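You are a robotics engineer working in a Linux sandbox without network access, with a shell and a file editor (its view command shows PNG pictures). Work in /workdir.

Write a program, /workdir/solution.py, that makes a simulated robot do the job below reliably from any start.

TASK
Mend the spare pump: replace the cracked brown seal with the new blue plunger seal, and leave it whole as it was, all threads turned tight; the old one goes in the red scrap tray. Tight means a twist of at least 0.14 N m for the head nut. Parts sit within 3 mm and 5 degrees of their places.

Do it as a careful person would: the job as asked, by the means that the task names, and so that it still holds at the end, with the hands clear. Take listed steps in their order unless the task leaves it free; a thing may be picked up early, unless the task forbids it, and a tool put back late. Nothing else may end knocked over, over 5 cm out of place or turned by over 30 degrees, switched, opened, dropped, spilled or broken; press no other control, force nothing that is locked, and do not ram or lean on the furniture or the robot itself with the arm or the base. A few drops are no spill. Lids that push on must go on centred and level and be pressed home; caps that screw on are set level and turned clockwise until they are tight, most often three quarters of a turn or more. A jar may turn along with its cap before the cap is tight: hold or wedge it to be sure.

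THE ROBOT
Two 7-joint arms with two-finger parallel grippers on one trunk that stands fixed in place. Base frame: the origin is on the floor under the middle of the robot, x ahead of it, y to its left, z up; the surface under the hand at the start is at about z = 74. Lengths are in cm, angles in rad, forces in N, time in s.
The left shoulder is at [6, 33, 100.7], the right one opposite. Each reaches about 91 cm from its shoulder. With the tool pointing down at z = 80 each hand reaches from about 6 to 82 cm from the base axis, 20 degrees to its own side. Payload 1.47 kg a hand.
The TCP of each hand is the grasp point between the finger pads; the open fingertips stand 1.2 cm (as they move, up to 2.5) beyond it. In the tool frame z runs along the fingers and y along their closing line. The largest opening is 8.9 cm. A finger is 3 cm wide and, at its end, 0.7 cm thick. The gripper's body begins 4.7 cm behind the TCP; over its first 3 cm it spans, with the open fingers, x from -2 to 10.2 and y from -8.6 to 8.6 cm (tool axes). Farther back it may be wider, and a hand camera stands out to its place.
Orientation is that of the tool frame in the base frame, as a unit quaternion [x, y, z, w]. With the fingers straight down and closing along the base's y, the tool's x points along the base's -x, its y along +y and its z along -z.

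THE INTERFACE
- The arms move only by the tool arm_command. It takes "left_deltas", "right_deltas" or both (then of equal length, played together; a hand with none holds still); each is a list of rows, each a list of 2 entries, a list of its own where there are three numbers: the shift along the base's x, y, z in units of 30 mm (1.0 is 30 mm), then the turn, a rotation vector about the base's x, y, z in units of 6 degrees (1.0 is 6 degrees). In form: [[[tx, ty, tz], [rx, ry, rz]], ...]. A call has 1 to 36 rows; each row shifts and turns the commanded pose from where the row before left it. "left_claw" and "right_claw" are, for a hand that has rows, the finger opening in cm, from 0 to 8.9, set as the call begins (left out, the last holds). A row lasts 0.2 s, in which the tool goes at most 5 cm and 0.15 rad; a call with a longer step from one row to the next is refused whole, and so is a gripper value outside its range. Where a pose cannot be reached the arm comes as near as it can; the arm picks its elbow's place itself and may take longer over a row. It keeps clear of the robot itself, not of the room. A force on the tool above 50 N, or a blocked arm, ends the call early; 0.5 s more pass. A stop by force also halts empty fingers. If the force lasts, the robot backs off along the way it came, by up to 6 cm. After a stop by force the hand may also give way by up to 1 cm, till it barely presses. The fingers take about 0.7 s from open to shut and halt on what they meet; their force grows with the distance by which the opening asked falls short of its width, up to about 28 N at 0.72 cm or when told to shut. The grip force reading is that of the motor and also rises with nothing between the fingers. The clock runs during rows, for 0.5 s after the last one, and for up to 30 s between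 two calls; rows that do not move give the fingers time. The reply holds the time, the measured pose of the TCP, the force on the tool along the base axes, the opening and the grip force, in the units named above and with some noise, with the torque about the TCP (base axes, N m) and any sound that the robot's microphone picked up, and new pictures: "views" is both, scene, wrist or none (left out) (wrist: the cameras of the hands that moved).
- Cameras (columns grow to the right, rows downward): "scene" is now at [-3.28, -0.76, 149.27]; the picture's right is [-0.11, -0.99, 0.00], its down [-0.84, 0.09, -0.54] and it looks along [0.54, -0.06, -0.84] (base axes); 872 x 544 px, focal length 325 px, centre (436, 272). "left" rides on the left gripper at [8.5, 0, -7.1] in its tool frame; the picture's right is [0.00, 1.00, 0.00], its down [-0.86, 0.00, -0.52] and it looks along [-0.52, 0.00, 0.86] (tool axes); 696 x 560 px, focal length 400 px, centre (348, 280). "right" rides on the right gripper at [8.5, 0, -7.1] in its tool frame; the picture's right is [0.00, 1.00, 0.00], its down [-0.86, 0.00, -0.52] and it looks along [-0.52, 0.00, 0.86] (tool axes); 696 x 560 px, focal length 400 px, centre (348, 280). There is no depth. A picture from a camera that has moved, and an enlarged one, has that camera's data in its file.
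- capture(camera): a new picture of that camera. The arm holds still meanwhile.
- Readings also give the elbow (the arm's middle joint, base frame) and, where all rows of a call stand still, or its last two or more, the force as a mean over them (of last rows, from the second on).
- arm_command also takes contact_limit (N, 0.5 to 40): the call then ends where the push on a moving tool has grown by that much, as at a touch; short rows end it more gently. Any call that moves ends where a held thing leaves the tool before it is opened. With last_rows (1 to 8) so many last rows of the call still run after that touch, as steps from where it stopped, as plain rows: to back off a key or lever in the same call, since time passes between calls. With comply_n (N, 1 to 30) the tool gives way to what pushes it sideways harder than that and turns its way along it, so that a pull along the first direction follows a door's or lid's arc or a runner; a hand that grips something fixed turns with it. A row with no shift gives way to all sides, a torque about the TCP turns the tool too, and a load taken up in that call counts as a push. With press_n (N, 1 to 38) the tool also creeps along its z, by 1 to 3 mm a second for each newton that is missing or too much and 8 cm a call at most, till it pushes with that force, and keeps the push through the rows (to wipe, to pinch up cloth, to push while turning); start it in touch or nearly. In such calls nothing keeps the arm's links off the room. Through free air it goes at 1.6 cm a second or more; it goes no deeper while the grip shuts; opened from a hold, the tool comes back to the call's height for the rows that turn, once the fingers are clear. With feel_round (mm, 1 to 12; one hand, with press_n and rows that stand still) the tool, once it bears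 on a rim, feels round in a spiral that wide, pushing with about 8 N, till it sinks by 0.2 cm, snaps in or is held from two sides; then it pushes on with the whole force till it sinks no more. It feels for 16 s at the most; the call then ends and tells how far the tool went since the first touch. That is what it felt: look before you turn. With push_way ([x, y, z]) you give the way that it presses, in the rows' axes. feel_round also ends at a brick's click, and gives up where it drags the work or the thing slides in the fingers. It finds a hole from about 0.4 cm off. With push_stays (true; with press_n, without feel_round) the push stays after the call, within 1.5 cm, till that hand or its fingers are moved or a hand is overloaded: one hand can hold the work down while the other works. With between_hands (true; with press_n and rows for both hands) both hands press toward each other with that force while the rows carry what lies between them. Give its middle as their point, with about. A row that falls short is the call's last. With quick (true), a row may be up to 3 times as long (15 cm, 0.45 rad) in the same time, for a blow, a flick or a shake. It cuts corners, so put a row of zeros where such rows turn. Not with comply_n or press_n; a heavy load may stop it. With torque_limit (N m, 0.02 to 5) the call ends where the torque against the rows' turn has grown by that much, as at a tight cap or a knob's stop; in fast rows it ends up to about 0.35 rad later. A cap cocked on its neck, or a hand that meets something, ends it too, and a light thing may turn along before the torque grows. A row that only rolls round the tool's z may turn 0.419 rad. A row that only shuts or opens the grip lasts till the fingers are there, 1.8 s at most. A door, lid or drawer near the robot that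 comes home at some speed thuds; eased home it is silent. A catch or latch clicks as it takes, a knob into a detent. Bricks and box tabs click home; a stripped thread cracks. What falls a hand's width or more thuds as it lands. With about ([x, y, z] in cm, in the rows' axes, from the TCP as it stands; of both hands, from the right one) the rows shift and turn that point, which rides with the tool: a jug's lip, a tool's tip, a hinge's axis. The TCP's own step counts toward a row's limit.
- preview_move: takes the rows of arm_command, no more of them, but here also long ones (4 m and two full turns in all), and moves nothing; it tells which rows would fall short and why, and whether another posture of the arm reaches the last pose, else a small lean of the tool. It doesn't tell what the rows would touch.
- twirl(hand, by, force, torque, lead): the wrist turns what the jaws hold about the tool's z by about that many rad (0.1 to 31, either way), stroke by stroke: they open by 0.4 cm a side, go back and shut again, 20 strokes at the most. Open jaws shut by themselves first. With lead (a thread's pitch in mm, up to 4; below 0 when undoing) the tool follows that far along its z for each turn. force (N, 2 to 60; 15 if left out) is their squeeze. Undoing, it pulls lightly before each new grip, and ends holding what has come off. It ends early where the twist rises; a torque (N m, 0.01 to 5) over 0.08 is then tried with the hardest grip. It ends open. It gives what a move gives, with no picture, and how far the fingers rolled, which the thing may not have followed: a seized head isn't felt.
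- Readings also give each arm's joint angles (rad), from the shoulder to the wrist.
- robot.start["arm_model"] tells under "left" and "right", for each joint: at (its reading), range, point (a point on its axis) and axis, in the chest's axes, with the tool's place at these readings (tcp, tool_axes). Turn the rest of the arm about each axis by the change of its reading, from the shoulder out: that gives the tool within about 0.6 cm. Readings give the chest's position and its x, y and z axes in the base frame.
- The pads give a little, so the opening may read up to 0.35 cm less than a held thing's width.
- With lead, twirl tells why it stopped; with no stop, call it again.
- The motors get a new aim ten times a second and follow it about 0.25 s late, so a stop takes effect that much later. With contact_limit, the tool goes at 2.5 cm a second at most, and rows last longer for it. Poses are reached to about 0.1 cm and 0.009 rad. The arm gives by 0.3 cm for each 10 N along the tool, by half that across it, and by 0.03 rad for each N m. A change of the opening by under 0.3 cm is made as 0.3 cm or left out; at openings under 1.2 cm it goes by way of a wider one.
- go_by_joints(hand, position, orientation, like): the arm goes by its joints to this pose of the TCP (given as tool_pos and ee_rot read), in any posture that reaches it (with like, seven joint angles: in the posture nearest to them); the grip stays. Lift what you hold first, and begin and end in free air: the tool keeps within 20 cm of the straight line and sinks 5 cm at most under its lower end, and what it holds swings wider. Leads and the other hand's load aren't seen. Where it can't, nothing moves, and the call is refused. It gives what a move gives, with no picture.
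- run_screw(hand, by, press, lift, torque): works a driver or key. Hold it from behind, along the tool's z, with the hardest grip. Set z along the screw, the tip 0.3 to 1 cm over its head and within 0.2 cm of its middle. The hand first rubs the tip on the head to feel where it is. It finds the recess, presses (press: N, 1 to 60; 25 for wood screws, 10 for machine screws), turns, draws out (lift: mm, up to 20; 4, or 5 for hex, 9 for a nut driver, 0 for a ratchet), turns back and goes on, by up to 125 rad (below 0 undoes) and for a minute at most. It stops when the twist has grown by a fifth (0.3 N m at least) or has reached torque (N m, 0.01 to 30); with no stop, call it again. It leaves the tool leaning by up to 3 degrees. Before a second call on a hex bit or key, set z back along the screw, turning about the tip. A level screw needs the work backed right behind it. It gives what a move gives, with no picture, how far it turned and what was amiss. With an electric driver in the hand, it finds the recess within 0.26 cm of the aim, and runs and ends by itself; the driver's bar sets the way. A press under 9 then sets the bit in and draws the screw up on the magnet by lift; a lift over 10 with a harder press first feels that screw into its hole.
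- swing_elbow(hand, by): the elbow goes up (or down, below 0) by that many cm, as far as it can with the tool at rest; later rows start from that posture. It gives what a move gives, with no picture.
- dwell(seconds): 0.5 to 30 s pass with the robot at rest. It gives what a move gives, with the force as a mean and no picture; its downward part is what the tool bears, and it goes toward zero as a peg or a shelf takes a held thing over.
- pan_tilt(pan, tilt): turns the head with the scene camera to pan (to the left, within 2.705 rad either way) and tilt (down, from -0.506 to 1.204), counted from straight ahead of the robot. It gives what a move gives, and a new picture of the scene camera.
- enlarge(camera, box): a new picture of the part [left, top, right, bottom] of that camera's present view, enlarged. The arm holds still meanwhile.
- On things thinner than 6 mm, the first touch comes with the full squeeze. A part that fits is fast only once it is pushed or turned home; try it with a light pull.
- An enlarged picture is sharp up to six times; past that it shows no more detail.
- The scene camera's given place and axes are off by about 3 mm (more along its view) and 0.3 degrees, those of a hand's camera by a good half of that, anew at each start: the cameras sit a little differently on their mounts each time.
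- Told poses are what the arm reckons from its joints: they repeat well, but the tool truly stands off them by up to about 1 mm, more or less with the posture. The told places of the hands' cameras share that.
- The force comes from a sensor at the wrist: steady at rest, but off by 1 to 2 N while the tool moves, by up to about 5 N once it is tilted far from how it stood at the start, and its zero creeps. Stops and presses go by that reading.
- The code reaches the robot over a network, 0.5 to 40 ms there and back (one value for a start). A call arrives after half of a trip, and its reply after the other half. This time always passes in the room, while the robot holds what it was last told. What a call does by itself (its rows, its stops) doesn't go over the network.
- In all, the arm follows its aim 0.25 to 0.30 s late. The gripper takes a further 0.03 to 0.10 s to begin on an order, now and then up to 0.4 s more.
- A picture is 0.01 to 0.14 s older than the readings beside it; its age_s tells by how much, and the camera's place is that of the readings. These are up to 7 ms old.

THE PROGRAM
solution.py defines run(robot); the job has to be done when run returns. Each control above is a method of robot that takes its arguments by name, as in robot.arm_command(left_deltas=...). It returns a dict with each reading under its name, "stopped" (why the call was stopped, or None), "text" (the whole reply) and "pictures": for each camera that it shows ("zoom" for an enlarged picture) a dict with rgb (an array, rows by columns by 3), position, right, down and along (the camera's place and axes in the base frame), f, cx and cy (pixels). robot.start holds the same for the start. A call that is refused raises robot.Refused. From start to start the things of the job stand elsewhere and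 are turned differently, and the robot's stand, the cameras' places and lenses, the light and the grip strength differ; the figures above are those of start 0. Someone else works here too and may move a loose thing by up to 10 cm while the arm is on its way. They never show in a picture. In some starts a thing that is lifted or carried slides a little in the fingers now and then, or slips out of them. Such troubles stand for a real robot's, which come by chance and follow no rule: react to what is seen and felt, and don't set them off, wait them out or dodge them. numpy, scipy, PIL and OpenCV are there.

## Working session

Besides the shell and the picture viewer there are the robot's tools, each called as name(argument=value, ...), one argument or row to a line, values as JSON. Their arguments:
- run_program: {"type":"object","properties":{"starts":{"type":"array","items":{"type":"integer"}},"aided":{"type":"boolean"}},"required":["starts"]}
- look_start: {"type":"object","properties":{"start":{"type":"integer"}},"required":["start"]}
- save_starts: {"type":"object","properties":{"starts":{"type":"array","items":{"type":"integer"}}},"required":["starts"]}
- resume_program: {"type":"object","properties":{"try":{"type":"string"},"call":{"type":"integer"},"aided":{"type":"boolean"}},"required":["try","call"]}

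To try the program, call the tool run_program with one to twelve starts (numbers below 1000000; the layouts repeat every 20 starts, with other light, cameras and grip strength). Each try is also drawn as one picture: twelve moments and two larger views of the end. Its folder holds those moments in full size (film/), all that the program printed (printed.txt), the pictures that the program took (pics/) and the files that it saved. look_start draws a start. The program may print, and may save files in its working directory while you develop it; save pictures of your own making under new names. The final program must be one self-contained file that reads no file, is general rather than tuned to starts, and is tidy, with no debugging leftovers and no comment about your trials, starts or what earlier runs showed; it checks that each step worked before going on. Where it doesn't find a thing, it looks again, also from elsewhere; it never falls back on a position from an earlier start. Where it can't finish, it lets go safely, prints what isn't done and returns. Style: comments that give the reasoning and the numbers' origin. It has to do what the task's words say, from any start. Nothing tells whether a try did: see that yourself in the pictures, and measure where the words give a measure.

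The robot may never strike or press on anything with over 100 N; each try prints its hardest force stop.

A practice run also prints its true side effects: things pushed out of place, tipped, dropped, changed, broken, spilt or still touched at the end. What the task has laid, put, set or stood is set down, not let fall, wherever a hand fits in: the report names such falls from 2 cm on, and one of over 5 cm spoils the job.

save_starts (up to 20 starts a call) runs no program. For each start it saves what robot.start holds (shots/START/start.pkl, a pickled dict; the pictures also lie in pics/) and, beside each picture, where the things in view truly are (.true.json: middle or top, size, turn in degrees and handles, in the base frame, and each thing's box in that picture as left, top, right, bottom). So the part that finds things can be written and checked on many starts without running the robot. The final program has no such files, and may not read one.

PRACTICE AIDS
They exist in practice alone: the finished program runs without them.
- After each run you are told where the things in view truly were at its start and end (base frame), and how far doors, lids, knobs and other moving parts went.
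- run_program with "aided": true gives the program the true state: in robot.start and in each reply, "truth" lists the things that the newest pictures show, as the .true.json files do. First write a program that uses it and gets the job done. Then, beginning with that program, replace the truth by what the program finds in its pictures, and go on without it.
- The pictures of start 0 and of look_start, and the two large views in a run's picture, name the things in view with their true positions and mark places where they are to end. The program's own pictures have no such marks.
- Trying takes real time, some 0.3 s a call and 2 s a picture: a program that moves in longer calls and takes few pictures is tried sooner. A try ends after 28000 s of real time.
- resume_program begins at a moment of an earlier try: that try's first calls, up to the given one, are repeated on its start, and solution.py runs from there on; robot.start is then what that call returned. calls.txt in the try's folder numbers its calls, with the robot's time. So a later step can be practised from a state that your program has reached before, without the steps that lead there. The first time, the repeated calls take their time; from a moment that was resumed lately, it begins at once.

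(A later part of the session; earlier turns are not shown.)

```bash
cd /workdir && cat src/p4_hand.py src/p5_bench.py
```

```text
# --------------------------------------------------------------------------------- the hands

STILL = [[0, 0, 0], [0, 0, 0]]
WIDE = 8.9


def fingertips(opening):
    """How far the fingertips stand beyond the TCP; felt out against the table."""
    return np.interp(opening, (0, 1.3, 2.2, 3.2, 4.2, 6, WIDE), (2.43, 2.52, 2.52, 2.47, 2.39, 2.11, 1.21))


def finger_boxes(opening):
    """Each finger's tip and the link behind it, as opposite corners in the tool's frame."""
    tip, inner = fingertips(opening), opening / 2
    return [((-width, side * inner, tip - near), (width, side * (inner + thick), tip - far))
            for side in (1, -1) for width, thick, near, far in ((1.75, 0.75, 0, 2), (2, 2.8, 2, 4.2))]


def hand_points(opening):
    """Points all over the hand: fingers, knuckles, camera and wrist."""
    span = min(opening / 2 + 4.8, 8.6)
    boxes = finger_boxes(opening) + [((-2.1, -span, -8), (2.1, span, fingertips(opening) - 4.2)),
                                     ((2, -2.3, -12), (10.2, 2.3, -4.7))]
    return np.concatenate([box_points(*box) for box in boxes] + [ring(5.5, z) for z in range(-26, -7, 2)])


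class Hand:
    """One arm with its gripper and camera.

    Rows add to the commanded pose, which no reading shows, and each landing scatters about it by
    0.3 mm. So `aim` and `angles` keep that pose by adding up the rows, and only lean on the readings.
    """

    def __init__(self, robot, side):
        self.robot, self.side, self.sign = robot, side, 1 if side == 'left' else -1
        self.shoulder = np.array([6, 33 * self.sign, 100.7])
        self.home = np.array([25.0, 45 * self.sign, 110]), np.array([180.0 - 120 * self.sign, 0, 0])
        self.readings = dict(robot.start)
        self.aim, self.angles = self.tool.at, angles_of(self.tool.R, self._wrist_yaw())
        self.load = self.hold = None  # the held thing, and its pose in the tool's frame
        self.sight = None  # a view with the camera's pose in the tool's frame

    def _read(self, name):
        return np.array(self.readings[f'{self.side}_{name}'], float)

    @property
    def tool(self):
        return Pose(self._read('tool_pos'), Rotation.from_quat(self._read('ee_rot')).as_matrix())

    @property
    def held(self):
        return self.tool.carrying(self.hold)

    @property
    def force(self):
        return self._read('contact_force')

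    @property
    def opening(self):
        return float(self._read('opening'))

    def twist_about(self, tip):
        """The torque about the vertical through a point of the tool (N m)."""
        return (self._read('wrist_torque') - np.cross(self.tool.R @ tip / 100, self.force))[2]

    def facing(self, at):
        """The yaw that has the last joint in mid-range at a place; it turns 180 either way from there."""
        return 180 + heading(at - self.shoulder)

    def _wrist_yaw(self):
        return self.facing(self.tool.at) + self.sign * math.degrees(self._read('joint angles')[6])

    def slack(self, at, angles=ORIGIN):
        """How much farther the arm could stretch. The three lengths are those of the arm's model."""
        wrist = at - 24.7 * attitude(angles)[:, 2] - self.shoulder
        return 64.8 - math.hypot(norm(wrist[:2]) - 7.6, wrist[2])

    def reaches(self, *places):
        return all(self.slack(at) > 0.7 for at in places)

    def _call(self, control, **arguments):
        reply = getattr(self.robot, control)(**arguments)
        self.readings.update(reply)
        return reply['stopped'] or ''

    def _reckon(self):
        """Take over a reading that is off by more than a landing's scatter, else a sixth of it."""
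        miss, askew = self.tool.at - self.aim, angles_of(self.tool.R, self.angles[0]) - self.angles
        self.aim = self.aim + np.where(abs(miss) > 0.12, miss, miss / 6)
        self.angles = self.angles + np.where(abs(askew) > 0.8, askew, askew / 6)
        return norm(miss), norm(askew)

    def unwind(self):
        """Go home in the arm's plainest posture: elbow up, every joint far from its ends."""
        at, angles = self.home
        inward = (180 - self.facing(at)) * self.sign
        like = np.radians([inward, 0, 0, 115, 0, 75, self.sign * (angles[0] - self.facing(at))])
        self._call('go_by_joints', hand=self.side, position=at.tolist(), like=like.tolist(),
                   orientation=Rotation.from_matrix(attitude(angles)).as_quat().tolist())
        self.aim, self.angles = at, angles
        self._reckon()

    def raise_elbow(self):
        self._call('swing_elbow', hand=self.side, by=40)

    def _falls_short(self, rows):
        return 'fall short' in self.robot.preview_move(**{self.side + '_deltas': rows})['text']

    def follow(self, points, angles, pace=3.0, touch=None, tip=ORIGIN):
        """Lead the tool's point `tip` along a path, `pace` cm a row. True if it met `touch` N on the way."""
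        track = np.vstack([np.append(self.aim + attitude(self.angles) @ tip, self.angles), np.hstack([points, angles])])
        shift, swing = (norm(np.diff(part, axis=0), axis=1) for part in (track[:, :3], track[:, 3:]))
        # A row may turn 8.6 degrees at most.
        effort = np.cumsum([0, *np.maximum((shift + np.radians(swing) * norm(tip)) / pace, swing / 7.5) + 1e-6])
        marks = np.linspace(0, effort[-1], math.ceil(effort[-1]) + 1)
        track = np.column_stack([np.interp(marks, effort, column) for column in track.T])
        poses = [Pose(row[:3] - attitude(row[3:]) @ tip, attitude(row[3:])) for row in track]
        rows = [[((b.at - a.at) / 3).tolist(), (Rotation.from_matrix(b.R @ a.R.T).as_rotvec(degrees=True) / 6).tolist()]
                for a, b in zip(poses, poses[1:])]
        for first in range(0, len(rows), 34):
            part = rows[first:first + 34]
            # An arm that falls short leaves its line without a stop, so ask first.
            if (shift.sum() > 1.5 or swing.sum() > 4) and self._falls_short(part):
                self.raise_elbow()
                if self._falls_short(part):
                    raise Trouble(f'the {self.side} hand cannot get there')
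            options = {'contact_limit': touch} if touch else {}
            stopped = self._call('arm_command', **{self.side + '_deltas': part + [STILL] * (0 if touch else 2)}, **options)
            last = first + len(part)
            if stopped:
                last = min(range(first, last + 1), key=lambda k: norm(poses[k].at - self.tool.at) + norm(poses[k].R - self.tool.R))
            self.aim, self.angles = poses[last].at, track[last, 3:]
            miss, askew = self._reckon()
            if self.load and 'left the tool' in stopped:
                raise Dropped(f'{self.load.name} slipped out of the fingers')
            if stopped and touch:
                return True
            if stopped or miss > 0.8 or askew > 4:
                raise Trouble(f'the {self.side} hand was held up: {stopped or "it fell short"}')
        return False

    def go(self, at, angles=None, **options):
        return self.follow([at], [self.angles if angles is None else angles], **options)

    def shift(self, step, **options):
        return self.go(self.aim + step, **options)

    def swivel(self, angle, tip):
        """Turn about the vertical through a point of the tool."""
        self.go(self.aim + attitude(self.angles) @ tip, self.angles + [angle, 0, 0], tip=tip)

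    def claw(self, opening):
        self._call('arm_command', **{self.side + '_deltas': [STILL], self.side + '_claw': float(opening)})

    def rest(self):
        self._call('dwell', seconds=0.5)

    def twirl(self, **options):
        """Spin a nut with the fingers; returns why it stopped."""
        stopped = self._call('twirl', hand=self.side, force=20, **options)
        self.angles = np.array([angles_of(self.tool.R, self._wrist_yaw())[0], *self.angles[1:]])
        self._reckon()
        return stopped

    def calibrate(self):
        """Find how the camera sits on its mount, from where it sees the wide-open fingers.

        Its told place is off by 2 mm or so, more than the parts' fits allow. Needs bare table below.
        """
        self.rest()
        picture = self.robot.capture(camera=self.side)['pictures'][self.side]
        view, tool = View(picture), self.tool
        eye, axes = view.camera.at, view.camera.R
        guesses = [Pose(tool.at + depth * axes[:, 2], tool.R) for depth in np.arange(-0.6, 0.61, 0.15)]
        seen = fit(view, FINGER_SHAPE, scan(view, FINGER_SHAPE, guesses, 0.6, axes), (0.5, 0.5, 0.5, 0.17, 0.17, 0.17), axes, eye)
        self.sight = View(picture, cast_of(picture), seen.relative(view.camera))
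        return seen.match > 0.4

    def look(self, points=None):
        """A view from the hand's camera, with empty fingers blanked out; enlarged on `points`, if given."""
        self.rest()
        tool = self.tool
        if points is None:
            picture = self.robot.capture(camera=self.side)['pictures'][self.side]
        else:
            picture = self.robot.enlarge(camera=self.side, box=box_around(self.sight, tool.local(points)))['pictures']['zoom']
        view = View(picture, self.sight.white, tool.carrying(self.sight.camera))
        if self.load is None:
            for box in finger_boxes(self.opening):
                view.hide(tool.place(box_points(*box, spacing=9)))
        return view


def box_around(view, points):
    """A part of the picture, of its own shape, that holds the points; a third of its width at least."""
    size, pixels = np.array(view.rgb.shape[1::-1]), view.project(points)
    half = size / 2 * np.clip(((np.ptp(pixels, axis=0) + 60) / size).max(), 1 / 3, 1)
    middle = np.clip((pixels.min(0) + pixels.max(0)) / 2, half, size - half)
    return np.concatenate([middle - half, middle + half]).round().astype(int).tolist()


# ------------------------------------------------------------- finding, taking and setting down

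HOVER = 6.5      # over a grip; the fingertips then clear every loose thing, wherever it has been moved
LEAN_BACK = -65  # any farther, and the gripper's body would meet the table


class Bench:
    """The things on the table, and the handling that is the same for all of them."""

    def __init__(self, robot):
        self.robot, self.hands = robot, [Hand(robot, 'left'), Hand(robot, 'right')]
        self.stack, self.nuts = new_stack(), [new_nut(), new_nut()]
        self.pump, self.tray, self.leaflet = new_pump(self.stack), new_tray(), new_leaflet()
        self.wrench, self.stand = new_wrench(), new_stand()
        self.old_seal = new_seal('the brown seal', is_brown)
        self.new_seal = new_seal('the blue seal', is_blue)
        # The new seal is soft: 2 mm under its width holds it with some 2 N and leaves it nearly round.
        self.new_seal.squeeze, self.new_seal.held_shape = 1.95, seal_shape((1.03, 0.91, 1))
        # 7 mm under the case's width gives the full grip, yet cannot close on the narrower head alone.
        self.stack.squeeze = 3.5
        self.things = [self.pump, self.stack, *self.nuts, self.old_seal, self.new_seal,
                       self.tray, self.wrench, self.stand, self.leaflet]
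        self.white = None

    def room(self, without=None):
        left_out = [without] + [hand.load for hand in self.hands]
        return Room([thing for thing in self.things if thing not in left_out])

    def hand_for(self, *places):
        """The left hand if it reaches them all, as the pump's open end is on its side; else the right."""
        for hand in self.hands:
            if hand.reaches(*places):
                return hand
        raise Trouble('neither hand reaches')

    # ----- getting about

    def headroom(self, hand, at, angles, body):
        """The point, raised till hand and load pass over all that is within 2 cm of them."""
        points = body @ attitude(angles).T + at
        # A load goes low, where a slip does least harm; but a small one over the tray's rim.
        least = TABLE + (1.5 if hand.load is self.stack else 3.2)
        return at + UP * max(0, (np.maximum(self.room().floor(points, 2) + 1.5, least) - points[:, 2]).max())

    def route(self, hand, at):
        """41 points on the way to a place. A load goes round by the front rather than along over the
        pump, where a fallen part would be hard to get back."""
        pump, corners = self.pump.pose, [hand.aim, at]
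        if hand.load and hand.load is not self.stack:
            ends = pump.local(corners)
            over = np.mean(Room([self.pump]).floor(np.linspace(*corners, 41)) > TABLE) * norm((at - hand.aim)[:2])
            if over > 15 and ends[:, 1].max() < 6.5:
                corners[1:1] = pump.place([[x, min(y, -13), z] for x, y, z in ends])
        marks = np.cumsum([0, *norm(np.diff(corners, axis=0)[:, :2], axis=1) + 1e-3])
        return np.column_stack([np.interp(np.linspace(0, marks[-1], 41), marks, column) for column in np.transpose(corners)])

    def travel(self, hand, at, angles, opening=None, stay_clear=False):
        """Go to a pose over whatever is in the way, with the other hand at home."""
        for other in self.hands:
            if other is not hand:
                self.retire(other)
        if opening is not None and abs(hand.opening - opening) > 0.3:
            hand.claw(opening)
        body = hand_points(hand.opening)
        path, turns = self.route(hand, at), np.linspace(hand.angles, angles, 41)
        if hand.load:
            body = np.vstack([body, hand.hold.place(hand.load.corners)])
            path[1:-1, 2] = TABLE
        heights = np.array([self.headroom(hand, *station, body)[2] for station in zip(path, turns)])
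        # One hump at most, with slopes, so that the lagging arm doesn't cut its corners by much.
        heights = np.minimum(np.maximum.accumulate(heights), np.maximum.accumulate(heights[::-1])[::-1])
        way = np.cumsum([0, *norm(np.diff(path[:, :2], axis=0), axis=1) + 0.15 * norm(turns[1] - turns[0])])
        path[:, 2] = (heights - (4 if hand.load else 1.5) * abs(way - way[:, None])).max(1)
        if path[0, 2] > hand.aim[2] + 0.3:
            hand.go(path[0])
        hand.follow(path, turns)
        if path[-1, 2] > at[2] + 0.01 and not stay_clear:
            hand.go(at, pace=2)

    def retire(self, hand):
        if norm(hand.aim - hand.home[0]) > 1:
            self.travel(hand, *hand.home)

    # ----- finding

    def scene(self, pan=0.0):
        picture = self.robot.pan_tilt(pan=pan, tilt=0.95)['pictures']['scene']
        if self.white is None:
            self.white = cast_of(picture)
        return View(picture, self.white)

    def survey(self):
        """Find everything before anything is taken apart, and check the hands' cameras."""
        for hand in self.hands:
            hand.unwind()
        ahead, pump = np.array([50, 0, TABLE]), self.pump
        for pan in (0.0, 0.35, -0.35):
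            view = self.scene(pan)
            pump.pose = pump.pose or search(view, pump, self.room(), ahead, 50)
            if pump.pose is None:
                continue
            self.stack.pose = pump.pose.carrying(Pose(UP * DECK))
            behind = [pump.pose.carrying(Pose([x, 22, 0], turn(yaw))) for x in (-9, 9) for yaw in range(-30, 31, 3)]
            self.leaflet.pose = self.leaflet.pose or scan(view, self.leaflet.shape, behind, 14)
            for thing in (self.wrench, self.tray, self.new_seal):
                thing.pose = thing.pose or search(view, thing, self.room(), ahead, 50)
            if self.wrench.pose and self.tray.pose:
                break
        else:
            raise Trouble('the pump, the wrench and the tray are not all in sight')
        self.stand.pose = self.wrench.pose
        for hand, beyond in zip(self.hands[::-1], (40, -20)):
            self.calibrate(hand, beyond)
        if self.new_seal.pose is None:
            self.hunt(self.new_seal)

    def calibrate(self, hand, beyond):
        """Over the bare table beyond the pump's end, looking outward; if need be, turned a little."""
        for aside in (0, 35, -35):
            angles = np.array([180 - (90 + aside) * hand.sign, 0, 0])
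            self.travel(hand, self.pump.pose.place([beyond, -8, 14]), angles, WIDE, stay_clear=True)
            if hand.calibrate():
                return
        raise Trouble(f'the {hand.side} camera does not show its fingers')

    def see(self, view, thing, within=25):
        """Whether a view shows the thing, where it was or elsewhere; notes its pose if so."""
        near = thing.pose.place(thing.skin.mean(0)) if thing.pose else self.pump.pose.at
        pose = None
        if thing.pose:
            foot = np.append(near[:2], self.room(thing).floor(near)[0] if thing.small else TABLE)
            pose = settle(view, thing, thing.postures(foot), 1.3)
        pose = pose or search(view, thing, self.room(thing), near, within)
        if pose is None:
            return False
        if thing is self.stack and abs(wrap(pose.yaw - thing.pose.yaw)) > 90:
            pose.R = turn(180) @ pose.R  # its ends look alike, but are to go back as they were
        thing.pose = pose
        return True

    def peer(self, spot):
        """A hand's view of a spot on the table from 20 cm up, or from as near there as it gets."""
        at = np.append(spot[:2], TABLE + 20)
        hand = max(self.hands, key=lambda h: (h.load is not None, min(h.slack(at), 1), -norm(h.aim - at)))
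        while hand.slack(at + UP * 4) < 1:
            at[:2] += (hand.shoulder - at)[:2] / norm((hand.shoulder - at)[:2])
        self.travel(hand, at, np.array([hand.facing(at), 0, 0]), None if hand.load else WIDE, stay_clear=True)
        return hand.look()

    def views_about(self, centre):
        """Ever farther views in search of something that was last at `centre`."""
        yield self.peer(centre)
        for hand in self.hands:
            if hand.load is None:
                self.retire(hand)
        whole = self.scene()
        box = box_around(whole, centre + 15 * ring(1, 0, sides=8))
        yield View(self.robot.enlarge(camera='scene', box=box)['pictures']['zoom'], self.white)
        yield whole
        # The pump hides the strip behind it from the head.
        behind = self.pump.pose.place([[x, 6, 0] for x in (0, 18, -18, 36)])
        for spot in [*sorted(behind, key=lambda spot: norm(spot - centre)), *(centre + ring(13, 0, sides=4))]:
            yield self.peer(spot)

    def hunt(self, thing):
        centre = thing.middle if thing.pose else self.pump.pose.at
        if not any(self.see(view, thing, 60) for view in self.views_about(np.append(centre[:2], TABLE))):
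            raise Trouble(f'{thing.name} is nowhere to be seen')

    # ----- taking

    def best_grip(self, thing, hands):
        """The hand, the grip, and the TCP and angles for it that have the most room; None if none has any."""
        room, level = self.room(thing), thing.pose.place(thing.corners)[:, 2].min()
        options = []
        for hand, grip in itertools.product(hands, thing.grips()):
            facing = hand.facing(grip.point)
            yaw = facing + wrap(grip.yaw - facing)
            if abs(yaw - facing) < 145:
                turning = abs(yaw - hand.angles[0]) / 600 + abs(yaw - facing) / 900
                options.append((grip.cost + turning + hands.index(hand), hand, grip, np.array([yaw, grip.lean, 0])))
        best, merit = None, -math.inf
        for cost, hand, grip, angles in sorted(options, key=lambda option: option[0]):
            if 1.5 - cost < merit:
                break
            R, tip = attitude(angles), fingertips(grip.width)
            # The lowest corner of the pads goes 7.5 mm under the point, but stays 2.3 mm off the floor.
            rise = grip.point[2] - max(level + 0.23, grip.point[2] - 0.75)
            depth = (rise - (1.5 - grip.edge * np.sign(grip.lean)) * abs(R[2, 0])) / -R[2, 2]
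            at = grip.point - R @ [grip.edge, 0, tip - depth]
            if depth < (0.15 if thing.lying else 0.6 - thing.size[2] / 2) or hand.slack(at + UP * HOVER, angles) < 0.7:
                continue
            gap = room.gap(hand_points(grip.width + 1.8) @ R.T + at, level)
            if gap > 0.15 and min(gap, 1.5) - cost > merit:
                best, merit = (hand, grip, at, angles), min(gap, 1.5) - cost
        return best

    def grasp(self, hand, thing, at, angles, grip=None):
        """Come straight down from above the thing, and shut on it."""
        hand.go(np.append(at[:2], hand.aim[2]), angles)
        if hand.go(at, pace=0.5, touch=5) and hand.aim[2] > at[2] + 0.3:
            raise Trouble(f'the fingers met something on the way to {thing.name}')
        self.shut_on(hand, thing, *(grip[:2] if grip else (thing.middle, thing.size[1])))

    def shut_on(self, hand, thing, point, width):
        hand.claw(thing.squeeze)
        if not -0.45 < hand.opening - width < 0.35:
            raise Trouble(f'the fingers did not shut on {thing.name}')
        hold, point = hand.tool.relative(thing.pose), thing.pose.local(point)
        if not thing.small:  # the pads have turned its flat sides to lie against them
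            side = hold.R[:, abs(hold.R[1]).argmax()]
            hold.R = Rotation.from_rotvec(np.cross(side * np.sign(side[1]), [0, 1, 0])).as_matrix() @ hold.R
        hold.at[1] -= hold.place(point)[1]  # and the jaws have centred it
        hand.load, hand.hold = thing, hold

    def lift(self, hand, height, limit=20):
        """Raise the load straight up. A light grip reads the same with nothing in it, so that is looked at."""
        thing = hand.load
        if hand.shift(UP * height, pace=0.5, touch=limit):
            raise Trouble(f'{thing.name} has caught on something')
        if thing is self.new_seal and not thing.has_colour(hand.look(), hand.held):
            raise Dropped(f'{thing.name} is not in the fingers')

    def pick(self, thing, hands):
        """Take a loose thing from wherever it now lies; returns the hand that has it."""
        for attempt in range(6):
            plan = self.best_grip(thing, hands)
            if plan is None and attempt:
                raise Trouble(f'there is no room to take {thing.name}')
            if plan:
                hand, grip, at, angles = plan
                self.travel(hand, at + UP * HOVER, angles, grip.width + 1.8, stay_clear=True)
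            if not (plan and self.see(hand.look(), thing)):
                self.hunt(thing)
                continue
            taker, grip, at, angles = self.best_grip(thing, hands) or [None] * 4
            if taker is hand and norm((at - hand.aim)[:2]) < 1.3 and norm(angles - hand.angles) < 35:
                if abs(hand.opening - grip.width - 1.8) > 0.3:
                    hand.claw(grip.width + 1.8)
                self.grasp(hand, thing, at, angles, grip)
                self.lift(hand, 1.5)
                return hand, grip
        raise Trouble(f'{thing.name} could not be taken')

    def take(self, thing, *places):
        """Take a thing upright and squarely, in a hand that reaches the places.

        Where the first grip cannot be such a one, the thing is set down in the open and taken again.
        """
        able = [hand for hand in self.hands if hand.reaches(*places)]
        for _ in range(4):
            hand, grip = self.pick(thing, able + [hand for hand in self.hands if hand not in able])
            if hand in able and grip.cost == 0 and not thing.lying:
                return hand
            self.park(hand, hand if hand in able else self.hand_for(*places))
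        raise Trouble(f'{thing.name} could not be taken squarely')

    # ----- setting down

    def resting_place(self, hand, spot, angles):
        """The TCP at which the load touches down on a spot."""
        held = Pose(ORIGIN, attitude(angles)).carrying(hand.hold)
        return spot - np.append(held.place(hand.load.centre)[:2], held.place(hand.load.corners)[:, 2].min())

    def set_down(self, hand, spot, angles):
        thing, at = hand.load, self.resting_place(hand, spot, angles)
        self.travel(hand, at + UP * 1.8, angles)
        hand.go(at - UP * 0.6, pace=0.15, touch=6 if thing is self.stack else 3)
        self.release(hand, hand.held)
        hand.shift(-HOVER * attitude(angles)[:, 2])

    def release(self, hand, pose):
        thing, hand.load = hand.load, None
        thing.pose = pose
        hand.claw(hand.opening + 1.6)

    def can_stand_up(self, hand):
        """Whether leaning the hand back as far as it goes near the table would leave the load upright."""
        leant = Pose(ORIGIN, attitude([0, LEAN_BACK, 0]))
        held = leant.carrying(hand.hold)
        fingers, foot = leant.place(hand_points(hand.opening))[:, 2].min(), held.place(hand.load.corners)[:, 2].min()
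        return hand.load.would_stand(held) and fingers > foot - 0.3

    def open_spots(self, thing, near):
        """Places on the table with room about them, nearest first. Its front edge is 28 cm from the pump."""
        room, pump = self.room(), self.pump.pose
        spots = np.array([[x, y, 0] for x in range(-36, 49, 3) for y in range(-21, 1, 3)])
        if thing is not self.stack:  # the strip off the pump's open end is kept for that
            spots = spots[(spots[:, 1] < -7) | (spots[:, 0] > 0)]
        spots = [spot for spot in pump.place(spots) if room.gap(spot[None], TABLE) > 5.5]
        if thing is self.wrench:  # the leaning hand that takes it again needs this much beside anything tall
            spots = [spot for spot in spots if room.gap(spot[None], TABLE + 5) > 14]
        return sorted(spots, key=lambda spot: norm((spot - near)[:2]) + 0.5 * pump.local(spot)[0] * (thing is self.stack))

    def park(self, hand, taker=None):
        """Set the load down on the nearest open spot in the taker's reach; upright, if the grip allows."""
        thing, room, stand_up = hand.load, self.room(), self.can_stand_up(hand)
        body = np.vstack([hand_points(hand.opening + 1.8), hand.hold.place(thing.corners)])
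        for spot in self.open_spots(thing, hand.aim):
            if not (taker or hand).reaches(spot + UP * 10):
                continue
            facing = hand.facing(spot)
            handy = facing if stand_up else np.clip(hand.angles[0], facing - 90, facing + 90)
            if hand.held.tilt > 45 and not stand_up:  # across the arm, where the better grip is easy
                handy = facing + wrap(hand.angles[0] - heading(hand.held.R[:, 2]) + 90, 180)
            for yaw in handy + np.array([0, 20, -20, 40, -40]):
                angles = np.array([yaw, LEAN_BACK if stand_up else hand.angles[1], 0])
                at = self.resting_place(hand, spot, angles)
                if hand.slack(at + UP * HOVER, angles) > 1 and room.gap(body @ attitude(angles).T + at, TABLE) > 2.5:
                    return self.set_down(hand, spot, angles)
        raise Trouble(f'there is no room to set {thing.name} down')
```

```bash
cd /workdir && cat src/p6_job.py; cat dev/wrap.py dev/mk.sh dev/lg.sh dev/ed.py
```

```text
# ----------------------------------------------------------------------------------- the job

FINGER_TIGHT = 0.1  # N m; the fingers slip on a nut from 0.13 N m on, short of what is asked
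TIGHT = 0.33        # N m; the 0.14 that is asked, with room for the reading's scatter of 0.05


class Job(Bench):
    """The repair, step by step. Each step begins by looking, so that it can be tried again."""

    def __init__(self, robot):
        super().__init__(robot)
        self.studs = self.plunger = None  # the nuts' seats, and the old seal's x on the pump

    def on_pump(self, x, height=0.0, yaw=0.0):
        return self.pump.pose.carrying(Pose([x, 0, DECK + height], turn(yaw)))

    def slanted(self, hand):
        """Angles for work on the pump: the camera 30 degrees off its axis, so that no stud is in the way."""
        return np.array([180 + wrap(self.pump.pose.yaw + 90 - 120 * hand.sign), 0, 0])

    @property
    def fitter(self):
        return self.hand_for(*[self.on_pump(x, 12).at for x in STUDS])

    # ----- looking at the pump

    def stack_on_pump(self, seated=False):
        """The stack's pose if it is on the studs, else None."""
        hand, seat = self.fitter, self.on_pump(0)
        self.travel(hand, seat.at + UP * 12, self.slanted(hand) + [30 * hand.sign, 0, 0], WIDE)
        view = hand.look()
        guesses = [self.on_pump(0, height, yaw) for height in np.arange(0, 0.1 if seated else 2.1, 0.3) for yaw in (-2, -1, 0, 1, 2)]
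        rough = scan(view, self.stack.shape, guesses, 1.5 if seated else 0.1)
        pose = fit(view, self.stack.shape, rough, LEVEL_PLAY if seated else (0.04, 0.04, 0.3, 1, 1, 0.3))
        return pose if pose.match > 0.35 and self.stack.has_colour(view, pose) else None

    def nut_on(self, k, seated=False):
        """The pose of the nut on a stud, else None.

        One picture cannot tell height from distance, so either the stud's place is taken as known,
        or else that the nut is seated.
        """
        hand, seat = self.fitter, self.studs[k]
        self.travel(hand, seat.at + UP * 6, self.slanted(hand), 3)
        view, shape = hand.look(seat.place(ring(1.5, 1))), self.nuts[k].shape
        rises = [0] if seated else np.arange(0, 1.4, 0.1)
        guesses = [Pose(seat.at + UP * rise, turn(yaw)) for rise in rises for yaw in range(0, 60, 10)]
        rough = scan(view, shape, guesses, 0.4 if seated else 0.06)
        pose = fit(view, shape, rough, LEVEL_PLAY if seated else (0.03, 0.03, 0.3, 0.01, 0.01, 8))
        return pose if pose.match > 0.45 else None

    def plunger_view(self, hand, x):
        seat = self.on_pump(x)
        self.travel(hand, seat.at + UP * 9, self.slanted(hand), None if hand.load else 4.2)
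        return hand.look(seat.place(ring(2, 1)))

    def seal_on(self, view, seal, x):
        """The pose of that seal if it is down on the plunger at x, else None."""
        pose = scan(view, seal.shape, [self.on_pump(x)], 0.25)
        if pose.match > 0.3 and seal.has_colour(view, pose):
            return fit(view, seal.shape, pose, LEVEL_PLAY)
        return None

    def measure_pump(self):
        pose = self.stack_on_pump(seated=True)
        if pose is None:
            raise Trouble('the pump head is not to be seen from above')
        self.pump.pose = Pose(np.append(pose.at[:2], TABLE), turn(pose.yaw))
        self.stack.pose = self.on_pump(0)
        self.studs = [self.on_pump(x, HEAD_TOP) for x in STUDS]
        for k in (1, 0):
            pose = self.nut_on(k, seated=True)
            if pose is None:
                raise Trouble('a head nut is not to be seen')
            self.studs[k].at[:2] = pose.at[:2]

    # ----- fitting a held thing

    def check_hold(self, hand):
        """Look whether the load has slid in the fingers. Till it has, its pose as taken is the more exact."""
        thing, view = hand.load, hand.look()
        tool, held = hand.tool, hand.held
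        if thing.small:
            pose = scan(view, thing.held_shape, [Pose(held.at, tool.R @ attitude(ORIGIN) @ turn(thing.period / 2))], 1, tool.R)
            if pose.match < 0.25 or norm(pose.at - held.at) > 0.28 or not thing.has_colour(view, pose):
                raise Trouble(f'{thing.name} has slid in the fingers')
            return
        # Between flat pads a thing can only slide along them and turn about the closing line.
        guesses = [tool.carrying(Pose(ORIGIN, turn(0, pitch))).carrying(hand.hold) for pitch in np.arange(-12, 12.1, 1)]
        rough = scan(view, thing.shape, guesses, 1.2, tool.R[:, [0, 2, 1]])
        pose = fit(view, thing.shape, rough, (0.15, 0.02, 0.15, 0.1, 1.5, 0.1), tool.R, tool.at)
        if pose.match < 0.3:
            raise Trouble(f'{thing.name} is not to be made out in the fingers')
        if norm(pose.place(thing.corners) - held.place(thing.corners), axis=1).max() > 0.3:
            hand.hold = tool.relative(pose)

    def over(self, hand, goal, height, near_yaw=None):
        """The TCP and the angles that have the load `height` over its goal."""
        pose = Pose(goal.at + UP * height, goal.R).carrying(hand.hold.relative(Pose(ORIGIN)))
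        return pose.at, angles_of(pose.R, hand.angles[0] if near_yaw is None else near_yaw)

    def line_up(self, hand, goal, height, near_yaw):
        self.travel(hand, *self.over(hand, goal, height, near_yaw))
        self.check_hold(hand)

    def line_up_small(self, hand, at, height):
        """The same for a nut or seal, whose turn is free; returns the goal."""
        angles = self.slanted(hand)
        goal = Pose(at, attitude(angles) @ hand.hold.R)
        self.line_up(hand, goal, height, angles[0])
        return goal

    def height_over(self, hand, goal):
        return hand.held.at[2] - goal.at[2]

    def ease_down(self, hand, goal, rim, play):
        """Lower the load to its goal, into a fit that begins `rim` above that and leaves `play` all round.

        Where it stands on the rim, it is raised and tried a little aside, in a sunflower's pattern
        that leaves no gap as wide as the play. Where it rubs farther in, the hand leans on it and
        gives way to the push from the side.
        """
        offsets = [turn(137.5 * k) @ [0.7 * play * math.sqrt(k), 0, 0] for k in range(1, 36)]
        hand.go(*self.over(hand, goal, rim + 0.8), pace=0.5, touch=4)
        hand.rest()
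        free = hand.force
        for _ in range(len(offsets) + 5):
            hand.shift(-UP * (self.height_over(hand, goal) + 0.25), pace=0.15, touch=4)
            height = self.height_over(hand, goal)
            if height < 0.27:
                return
            if height < rim - 0.3:
                hand.shift(-UP * 0.2)
                # The arm gives 0.015 cm for each N from the side.
                hand.shift(np.append(np.clip(0.03 * (hand.force - free)[:2], -0.1, 0.1), 0.2))
            elif offsets:
                hand.shift(UP * 0.5, pace=0.5)
                hand.go(*self.over(hand, Pose(goal.at + offsets.pop(0), goal.R), self.height_over(hand, goal)))
        raise Trouble(f'{hand.load.name} does not go down into its place')

    # ----- taking it apart

    def remove_nut(self, k):
        hand, nut = self.fitter, self.nuts[k]
        pose = self.nut_on(k)
        if pose is None:
            if nut.pose is None:
                raise Trouble('a head nut is not to be seen on its stud')
            return self.park(self.take(nut, self.studs[k].at + UP * HOVER))
        self.close_over(hand, nut, pose)
        for _ in range(6):
            stopped = hand.twirl(by=-31, lead=-PITCH)
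            if 'come off' in stopped:
                break
            if 'nothing' in stopped:
                raise Trouble('the fingers lost the nut')
        else:
            raise Trouble('the nut does not come off')
        hand.load, hand.hold = nut, Pose([0, 0, fingertips(1.3) + 0.25], attitude(ORIGIN) @ turn(30))
        hand.shift(UP * 2.2, pace=0.5)
        hand.raise_elbow()
        self.park(hand)

    def close_over(self, hand, nut, pose):
        """Bring the open fingers down beside the flats of a nut on its stud."""
        nut.pose = pose
        angles = hand.angles + [wrap(pose.yaw + 30 - hand.angles[0], 60), 0, 0]
        hand.go(np.append(pose.at[:2], hand.aim[2]), angles)
        at = pose.at + UP * (fingertips(1.3) + 0.23)
        if hand.go(at, pace=0.5, touch=5) and hand.aim[2] > at[2] + 0.3:
            raise Trouble('the fingers met something on the way to a nut')

    def remove_stack(self):
        hand, stack = self.fitter, self.stack
        pose = self.stack_on_pump()
        if pose is None:
            return self.hunt(stack)
        stack.pose = pose
        hand.claw(6.5)
        angles = np.array([hand.angles[0] + wrap(pose.yaw - hand.angles[0], 180), 0, 0])
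        self.grasp(hand, stack, pose.at + UP * (fingertips(4.2) + 0.7), angles)
        # It weighs 10 N; much more than that means that it has caught on the studs.
        self.lift(hand, STUD_TOP + 1.8, 25)
        self.park(hand)

    def find_old_seal(self):
        for x in PLUNGERS[::-1]:
            self.old_seal.pose = self.seal_on(self.plunger_view(self.fitter, x), self.old_seal, x)
            if self.old_seal.pose:
                self.plunger = x
                return
        raise Trouble('neither plunger shows a brown seal')

    def pull_off(self, hand, seal, pose):
        """From the place where `plunger_view` leaves the hand."""
        seal.pose = pose
        self.grasp(hand, seal, pose.at + UP * (fingertips(2.15) + 0.23), hand.angles)
        self.lift(hand, PLUNGER_TOP + 1)

    def scrap_old_seal(self):
        seal, tray, over = self.old_seal, self.tray, self.on_pump(self.plunger, 11).at
        hand = next((hand for hand in self.hands if hand.reaches(over, tray.middle + UP * 11)), self.fitter)
        pose = norm((seal.middle - over)[:2]) < 3 and self.seal_on(self.plunger_view(hand, self.plunger), seal, self.plunger)
        if pose:
            self.pull_off(hand, seal, pose)
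        else:
            hand = self.take(seal, tray.middle + UP * 11)
        for _ in range(5):
            above = tray.middle + UP * 11
            if not hand.reaches(above):
                self.park(hand, self.hand_for(above))
                hand = self.take(seal, above)
            angles = np.array([np.clip(hand.angles[0], hand.facing(above) - 90, hand.facing(above) + 90), 0, 0])
            self.travel(hand, above - UP * 3, angles, stay_clear=True)
            if not self.see(hand.look(), tray):
                self.hunt(tray)
            elif norm((tray.middle - hand.aim)[:2]) < 3:
                break
        self.set_down(hand, tray.pose.at + UP * TRAY_FLOOR, hand.angles)
        view = hand.look()
        if not (self.see(view, tray) and self.see(view, seal) and (abs(tray.pose.local(seal.middle)[:2]) < (5.5, 4.5)).all()):
            raise Trouble('the brown seal is not in the tray')

    # ----- putting it together

    def fit_new_seal(self):
        hand, seal, seat = self.fitter, self.new_seal, self.on_pump(self.plunger)
        if norm((seal.middle - seat.at)[:2]) > 1:
            hand = self.take(seal, seat.at + UP * 11)
            self.slip_over_plunger(hand, seat)
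        view = self.plunger_view(hand, self.plunger)
        pose = self.seal_on(view, seal, self.plunger)
        if pose is None:
            cocked = Pose(seat.at + UP * (PLUNGER_TOP - 0.7))
            if not seal.has_colour(view, cocked):
                self.hunt(seal)
                raise Trouble('the blue seal has fallen off its plunger')
            # Pressed down askew it would only wedge, so it comes off again, in a firmer grip.
            light, seal.squeeze = seal.squeeze, 1.8
            try:
                self.pull_off(hand, seal, cocked)
            finally:
                seal.squeeze = light
            raise Trouble('the blue seal has caught on the end of its plunger')
        # Press it home with a fingertip on each side of the plunger, and feel how high it stands.
        hand.go(pose.at + UP * (PLUNGER_TOP + 0.5 + fingertips(1.5)), pace=1)
        hand.claw(1.5)
        hand.go(pose.at + UP * (0.7 + fingertips(1.5)), pace=0.15, touch=8)
        proud = hand.tool.at[2] - fingertips(1.5) - seat.at[2] - seal.size[2]
        hand.shift(UP * 3, pace=1)
        if proud > 0.25:
            raise Trouble('the blue seal is not home on its plunger')
        seal.pose = pose

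    def slip_over_plunger(self, hand, seat):
        """The bore leaves 0.4 mm all round, so the plunger is measured just as the seal was."""
        view = self.plunger_view(hand, self.plunger)
        plunger = fit(view, PLUNGER_SHAPE, scan(view, PLUNGER_SHAPE, [seat], 0.3), LEVEL_PLAY)
        if plunger.match < 0.35:
            raise Trouble('the bare plunger is not to be seen')
        goal = self.line_up_small(hand, plunger.at, PLUNGER_TOP + 1.6)
        hand.go(*self.over(hand, goal, PLUNGER_TOP + 0.3), pace=0.4)
        # The squeezed bore drags with up to 5 N, and the light grip may slide down the seal. Once it
        # is over the plunger's end that does no harm: let go, it springs round and is loose.
        with contextlib.suppress(Dropped):
            hand.go(*self.over(hand, goal, 0.05), pace=0.15, touch=11)
        self.release(hand, seat)

    def replace_stack(self):
        stack, seat = self.stack, self.on_pump(0)
        if norm((stack.middle - seat.at)[:2]) < 3:
            pose = self.stack_on_pump()
            if pose and pose.at[2] - seat.at[2] < 0.15:
                return
            self.remove_stack()
        hand = self.take(stack, *[self.on_pump(x, 12).at for x in STUDS])
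        self.line_up(hand, seat, STUD_TOP + 1.6, hand.facing(seat.at))
        self.ease_down(hand, seat, STUD_TOP, 0.08)
        self.release(hand, seat)
        hand.shift(UP * HOVER)
        pose = self.stack_on_pump()
        if pose is None or norm(pose.at - seat.at) > 0.2:
            raise Trouble('the head is not down on its seat')

    def replace_nut(self, k):
        hand, nut, seat = self.fitter, self.nuts[k], self.studs[k]
        pose = norm((nut.middle - seat.at)[:2]) < 1.5 and self.nut_on(k)
        if pose:
            self.close_over(hand, nut, pose)
        else:
            hand = self.take(nut, *[self.on_pump(x, 12).at for x in STUDS])
            rim = STUD_TOP - HEAD_TOP - THREAD
            self.ease_down(hand, self.line_up_small(hand, seat.at + UP * THREAD, rim + 1.6), rim, 0.07)
            hand.load, nut.pose = None, seat
        for _ in range(5):
            if hand.twirl(by=31, lead=PITCH, torque=FINGER_TIGHT):
                hand.twirl(by=7, lead=PITCH, torque=1.5 * FINGER_TIGHT)  # in case a rub passed for the seat
                break
        hand.claw(3)
        hand.shift(UP * 3.5, pace=1)
        hand.raise_elbow()
        pose = self.nut_on(k)
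        if pose is None or pose.at[2] - seat.at[2] > 0.2:
            raise Trouble('a head nut has not run down')
        nut.pose = pose

    # ----- the wrench
< truncated lines 308-324 >
...s_matrix() @ seen.R)
        return there

    def recover_wrench(self, hand):
        """After a fall, find the wrench and stand it on its socket where that hand can take it."""
        for _ in range(4):
            self.hunt(self.wrench)
            if not self.wrench.lying:
                return
            self.park(self.pick(self.wrench, self.hands[::-1])[0], hand)
        raise Trouble('the fallen wrench could not be stood up')

    def take_wrench(self, hand):
        """By the handle, with the hand leaning 40 degrees: upright it would not reach the far nut."""
        wrench = self.wrench
        if not self.find_wrench(hand):
            self.recover_wrench(hand)
        angles = np.array([90 + wrap(wrench.pose.yaw - 90, 180), 40, 0])
        along = attitude(angles)[:, 2]
        handle = wrench.pose.place(UP * HANDLE)
        # The jaws set it upright across the closing line, so they go over its foot.
        across = attitude(angles)[:, 1]
        handle -= across * ((handle - wrench.pose.at) @ across)
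        self.travel(hand, handle - 6 * along, angles, 4)
        if hand.go(handle - along, pace=0.5, touch=5):
            raise Trouble('the fingers met something on the way to the wrench')
        self.shut_on(hand, wrench, wrench.pose.place(UP * HANDLE), 1.6)
        self.lift(hand, STAND_TOP + 1)

    def measure_wrench(self, hand, view):
        """Between the pads the wrench can sag and swivel, and a side force of 3 N swivels it.

        The camera sees the handle end on. That end is found first, then the swivel about it that
        puts the socket where the picture has it.
        """
        shape, held, grip = self.wrench.shape, hand.held, UP * HANDLE
        end = grip + [3.7 * np.sign(held.local(view.camera.at)[0]), 0, 0]
        upward, across = held.R[:, [2, 1]] * [1, 0.1], held.R[:, [1, 1]] / 2
        rough = scan(view, shape[:1], [held.pitched(angle, grip) for angle in range(-6, 7, 3)], 1.5, upward)
        rough = scan(view, shape[2:], [rough.pitched(angle, end) for angle in np.arange(-10, 10, 0.2)], 0.2, across)
        pose = fit(view, shape, rough, (0.03, 0.05, 0.3, 0.3, 2, 0.3), rough.R, rough.place(grip))
        if pose.match < 0.4:
            raise Trouble('the wrench is not to be made out in the fingers')
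        hand.hold = hand.tool.relative(pose)

    def dock(self, hand, target, yaw, period, depth, rim):
        """Lower the socket over a nut or into the stand, in a turn that fits and leaves room to tighten."""
        def goal(at, yaw):
            ahead = hand.held.yaw - hand.angles[0]
            # Leaning so, the wrist turns freely between yaws of 20 and 100.
            return Pose(at + UP * depth, turn(ahead + 70 + wrap(yaw - ahead - 70, period)))

        # From a little aside and back, this hand's camera sees the target past the socket.
        rough = goal(target.pose.at, yaw)
        aside = attitude([self.over(hand, rough, 0, 70)[1][0], 0, 0]) @ [1.5, 2.5, 0]
        self.travel(hand, *self.over(hand, Pose(rough.at + aside, rough.R), rim + 2, 70))
        view = hand.look()
        self.measure_wrench(hand, view)
        pose = settle(view, target, [target.pose.carrying(Pose(ORIGIN, turn(step))) for step in range(-12, 13, 6)], 0.5)
        if pose is None:
            raise Trouble(f'{target.name} is not to be seen from the wrench')
        exact = goal(pose.at, yaw + wrap(pose.yaw - target.pose.yaw, 60))
        hand.go(*self.over(hand, exact, rim + 1.7))
        self.ease_down(hand, exact, rim, 0.05)

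    def tighten(self, k):
        hand, nut = self.hands[1], self.nuts[k]
        if hand.load is None:
            self.take_wrench(hand)
        for _ in range(3):
            self.dock(hand, nut, nut.pose.yaw, 60, 0, nut.size[2])
            hand.shift(UP * 0.15)
            tip = hand.hold.at
            free, twist = hand.twist_about(tip), 0
            while twist < TIGHT and hand.angles[0] > 22:
                hand.swivel(-4, tip)
                twist = hand.twist_about(tip) - free
            nut.pose = Pose(nut.pose.at, turn(hand.held.yaw + 4))
            hand.swivel(4, tip)  # within the socket's play, to free it
            self.lift(hand, nut.size[2] + 1.7)
            if twist >= TIGHT:
                return
        raise Trouble('the nut does not get tight')

    def return_wrench(self):
        hand = self.hands[1]
        if hand.load is None:
            if self.find_wrench(hand):
                return
            self.take_wrench(hand)
        self.dock(hand, self.stand, self.stand.pose.yaw, 180, STAND_FLOOR, STAND_TOP - STAND_FLOOR)
        self.release(hand, hand.held)
        hand.shift(-5 * attitude(hand.angles)[:, 2], pace=1)
        if not self.find_wrench(hand):
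            raise Trouble('the wrench is not back in its stand')

    # ----- all of it

    def regroup(self, trouble):
        """After a mishap: note where a dropped thing fell, and get the hands empty and free of the work."""
        for hand in self.hands:
            thing = hand.load
            if thing and isinstance(trouble, Dropped):
                fallen, hand.load = hand.held, None
                thing.pose = Pose(np.append(fallen.at[:2], self.room(thing).floor(fallen.at)[0]), turn(fallen.yaw))
            elif thing is self.wrench and hand.held.tilt < 20:
                self.return_wrench()
            elif thing:
                self.park(hand)
            elif norm(hand.aim - hand.home[0]) > 1:
                hand.claw(max(hand.opening, 3))
                hand.shift(UP * 3, pace=1)

    def insist(self, step, *arguments):
        trouble = None
        for _ in range(5):
            try:
                if trouble:
                    self.regroup(trouble)
                return step(*arguments)
            except Trouble as latest:
                trouble = latest
        raise trouble

    def leave(self):
        """Set down whatever is still held, if need be right where it is, and take the hands away."""
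        for hand in self.hands:
            with contextlib.suppress(Trouble, self.robot.Refused):
                if hand.load:
                    self.park(hand)
            with contextlib.suppress(Trouble, self.robot.Refused):
                if hand.load:
                    hand.shift(UP * (TABLE - hand.held.at[2]), pace=0.3, touch=5)
                    self.release(hand, hand.held)
                self.retire(hand)

    def steps(self):
        return [('finding the things', self.survey), ('measuring the pump', self.measure_pump),
                ('undoing the first nut', self.remove_nut, 0), ('undoing the second nut', self.remove_nut, 1),
                ('lifting the head off', self.remove_stack), ('finding the brown seal', self.find_old_seal),
                ('scrapping the brown seal', self.scrap_old_seal), ('fitting the blue seal', self.fit_new_seal),
                ('putting the head back', self.replace_stack),
                ('running the first nut down', self.replace_nut, 1), ('running the second nut down', self.replace_nut, 0),
                ('tightening the first nut', self.tighten, 1), ('tightening the second nut', self.tighten, 0),
                ('putting the wrench back', self.return_wrench)]


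def run(robot):
    job = Job(robot)
    steps = job.steps()
    try:
        while steps:
            job.insist(*steps[0][1:])
            steps.pop(0)
        print('The pump is mended.')
    except (Trouble, robot.Refused) as trouble:
        print(f'Stopped, as {trouble}. Not done: ' + ', '.join(step[0] for step in steps) + '.')
    job.leave()


# ======================= DEV WRAPPER (not in the final program)
import builtins, pickle, traceback, functools, time as _time
np.set_printoptions(precision=2, suppress=True, linewidth=200)
_D = dict(depth=0, n=0, t=0, truth=None, job=None, view=None)
def log(*a):
    with open('log.txt', 'a') as f: builtins.print('%5.0f' % _D['t'], ' ' * _D['depth'], *a, file=f)
def _fmt(x):
    if isinstance(x, Pose): return 'P%s y%.1f t%.1f m%.2f' % (x.at, x.yaw, x.tilt, x.match)
    if isinstance(x, Thing): return x.name.split()[-2 if 'seal' in x.name[-5:] else -1]
    if isinstance(x, Hand): return x.side[0].upper()
    if isinstance(x, View): return 'v%d' % getattr(x, 'n', -1)
    if isinstance(x, np.ndarray): return str(x)
    if isinstance(x, (tuple, list)): return '(' + ' '.join(map(_fmt, x)) + ')'
    if isinstance(x, float): return '%.2f' % x
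    return str(x)
def _trace(cls, names, enter=False):
    for name in names.split():
        def mk(f, name=name):
            @functools.wraps(f)
            def g(self, *a, **k):
                if enter: log('>', name, *map(_fmt, a))
                _D['depth'] += enter
                try: r = f(self, *a, **k)
                except Exception as e:
                    _D['depth'] -= enter
                    if not getattr(e, 'told', 0): log('!!', name, repr(e)); e.told = 1
                    raise
                _D['depth'] -= enter
                if not enter:
                    x = ''
                    if name == 'see': x = _fmt(a[1].pose) + _err(a[1])
                    if name in ('check_hold', 'shut_on', 'measure_wrench'): x = 'hold ' + _fmt(a[0].hold) + ' open %.2f' % a[0].opening + _err(a[0].load, a[0].tool.carrying(a[0].hold))
                    if name == 'find_wrench': x = _fmt(self.stand.pose) + ' ' + _fmt(self.wrench.pose)
                    log(name, *map(_fmt, a), '->', _fmt(r), x)
                return r
            return g
        if hasattr(cls, name): setattr(cls, name, mk(getattr(cls, name)))
def _err(thing, pose=None):
    pose = pose or thing.pose
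    if not _D['truth'] or pose is None: return ''
    key = {'nut': 'nut', 'case': 'seal case'}.get(_fmt(thing), _fmt(thing)); m = pose.place(thing.centre)
    c = [t for t in _D['truth'] if key in t['name'] and 'centre' in t]
    if not c: return ' (no truth)'
    t = min(c, key=lambda t: norm(t['centre'] - m))
    return ' ERR %s yaw %.0f tilt %s' % (m - t['centre'] - [0, 0, key == 'seal case'], wrap(pose.yaw - t['yaw'], thing.period or 1e-9), t['tilt'])
_trace(Bench, 'survey hunt pick take park set_down', True)
_trace(Bench, 'see shut_on best_grip')
_trace(Job, 'recover_wrench measure_pump remove_nut remove_stack find_old_seal scrap_old_seal fit_new_seal replace_stack replace_nut take_wrench tighten return_wrench regroup ease_down dock slip_over_plunger', True)
_trace(Job, 'stack_on_pump nut_on seal_on check_hold find_wrench measure_wrench')
_trace(Hand, 'twirl calibrate raise_elbow')
_follow = Hand.follow
def _f(self, points, angles, **k):
    try: r = _follow(self, points, angles, **k)
    finally:
        if k.get('touch') or VERBOSE or k.get('tip') is not None:
            tip = k.get('tip', ORIGIN)
            log('.', _fmt(self), 'to', np.array(points[-1]), 'is', self.tool.place(tip), self.angles.round(1), 'F', self.force, 'tw %.2f' % self.twist_about(tip), 'TOUCH' if locals().get('r') else '')
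    return r
Hand.follow = _f
_vinit = View.__init__
def _v(self, picture, white=1.0, camera=None):
    _vinit(self, picture, white, camera); self.n = _D['n']; _D['n'] += 1
    h = _D['job'] and [(x.side, x.tool.at, x.tool.R, x.opening, x.hold and (x.hold.at, x.hold.R)) for x in _D['job'].hands]
    p = dict(picture, rgb=cv2.imencode('.png', np.asarray(picture['rgb']))[1], camera=(self.camera.at, self.camera.R), white=white, truth=_D['truth'], hands=h)
    pickle.dump(p, open('v%03d.pkl' % self.n, 'wb'))
View.__init__ = _v
class _Robot:
    def __init__(s, r): s.r = r; s.start = r.start; s.Refused = r.Refused
    def __getattr__(s, name):
        def f(**k):
            _D['calls'] = _D.get('calls', 0) + 1; r = getattr(s.r, name)(**k); _D['t'] = r.get('time_s', _D['t']); _D['truth'] = r.get('truth')
            if r.get('stopped') and 'as much as was asked' not in r['stopped'] and name != 'twirl': log('STOP', name, r['stopped'][:200])
            if name == 'preview_move' and 'fall short' in r['text']: log('PREVIEW', r['text'][:200])
            if 'sound' in r.get('text', '').lower() or 'heard' in r.get('text', '').lower(): log('SOUND', [l for l in r['text'].split('\n') if 'sound' in l.lower() or 'heard' in l.lower()])
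            return r
        return f
_jinit = Job.__init__
def _j(self, robot):
    _jinit(self, robot); _D['job'] = self
    if RESUME:
        S = pickle.load(open('/workdir/runs/%s/ck%02d.pkl' % RESUME[:2], 'rb')); _D['calls'] = S['calls']
        P = lambda x: x and Pose(*x)
        for t, p in zip(self.things, S['poses']): t.pose = P(p)
        self.__dict__.update(S['misc']); self.studs = [Pose(*p) for p in S['studs']]
        for h, (aim, ang, load, hold, cam, white, n) in zip(self.hands, S['hands']):
            h.aim, h.angles, h.load, h.hold = aim, ang, load is not None and self.things[load] or None, P(hold)
            h.sight = View(dict(rgb=np.zeros((560, 696, 3), np.uint8), right=[1, 0, 0], down=[0, 1, 0], along=[0, 0, 1], position=[0, 0, 0], f=n[0], cx=n[1][0] + .5, cy=n[1][1] + .5), white=white); h.sight.camera = P(cam)
RESUME = None
_steps, _insist = Job.steps, Job.insist
Job.steps = lambda self: _steps(self)[RESUME[1] if RESUME else 0:RESUME[2] if RESUME and len(RESUME) > 2 else None]
def _i(self, step, *a):
    k = [s[1:] for s in _steps(self)].index((step, *a)); P = lambda p: p and (p.at, p.R)
    if k:
        pickle.dump(dict(calls=_D['calls'], poses=[P(t.pose) for t in self.things], misc={k: v for k, v in self.__dict__.items() if k in ('white', 'plunger')}, studs=[P(p) for p in self.studs or []],
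            hands=[(h.aim, h.angles, self.things.index(h.load) if h.load else None, P(h.hold), P(h.sight.camera), h.sight.white, (h.sight.f, h.sight.centre)) for h in self.hands]), open('ck%02d.pkl' % k, 'wb'))
        log('== step', k, 'call', _D['calls'])
    return _insist(self, step, *a)
Job.insist = _i
Job.__init__ = _j
_run = run
VERBOSE = 0
def run(robot):
    try: _run(_Robot(robot))
    except Exception: log(traceback.format_exc()); print('CRASH', traceback.format_exc()[-300:])
    log('END cpu %.0f' % _time.process_time())
#!/bin/bash
# mk.sh [final|extra.py]
cd /workdir; cat src/p*.py > solution.py
if [ "$1" != final ]; then cat dev/wrap.py >> solution.py; [ -n "$1" ] && cat "$1" >> solution.py; fi
python3 -m py_compile solution.py && (python3 -m pyflakes solution.py 2>/dev/null; wc -l solution.py)
#!/bin/bash
# lg.sh run [pattern to drop]
d=/workdir/runs/$1; grep -v -E "raise_elbow|> park|> set_down|> take |> pick|${2:-XXXX}" $d/log.txt | sed 's/  */ /g; s/-> None//' | cut -c1-${W:-170}

F={k:'/workdir/src/'+v for k,v in dict(g='p1_geometry.py',v='p2_vision.py',t='p3_things.py',h='p4_hand.py',b='p5_bench.py',j='p6_job.py').items()}; F['w']='/workdir/dev/wrap.py'
def sub(f,a,b):
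    f=F[f]; s=open(f).read(); assert s.count(a)>=1,(f,a); open(f,'w').write(s.replace(a,b))
def between(f,a,b,new):
    f=F[f]; s=open(f).read(); i=s.index(a); j=s.index(b,i+1) if b else len(s); open(f,'w').write(s[:i]+new+s[j:])
```

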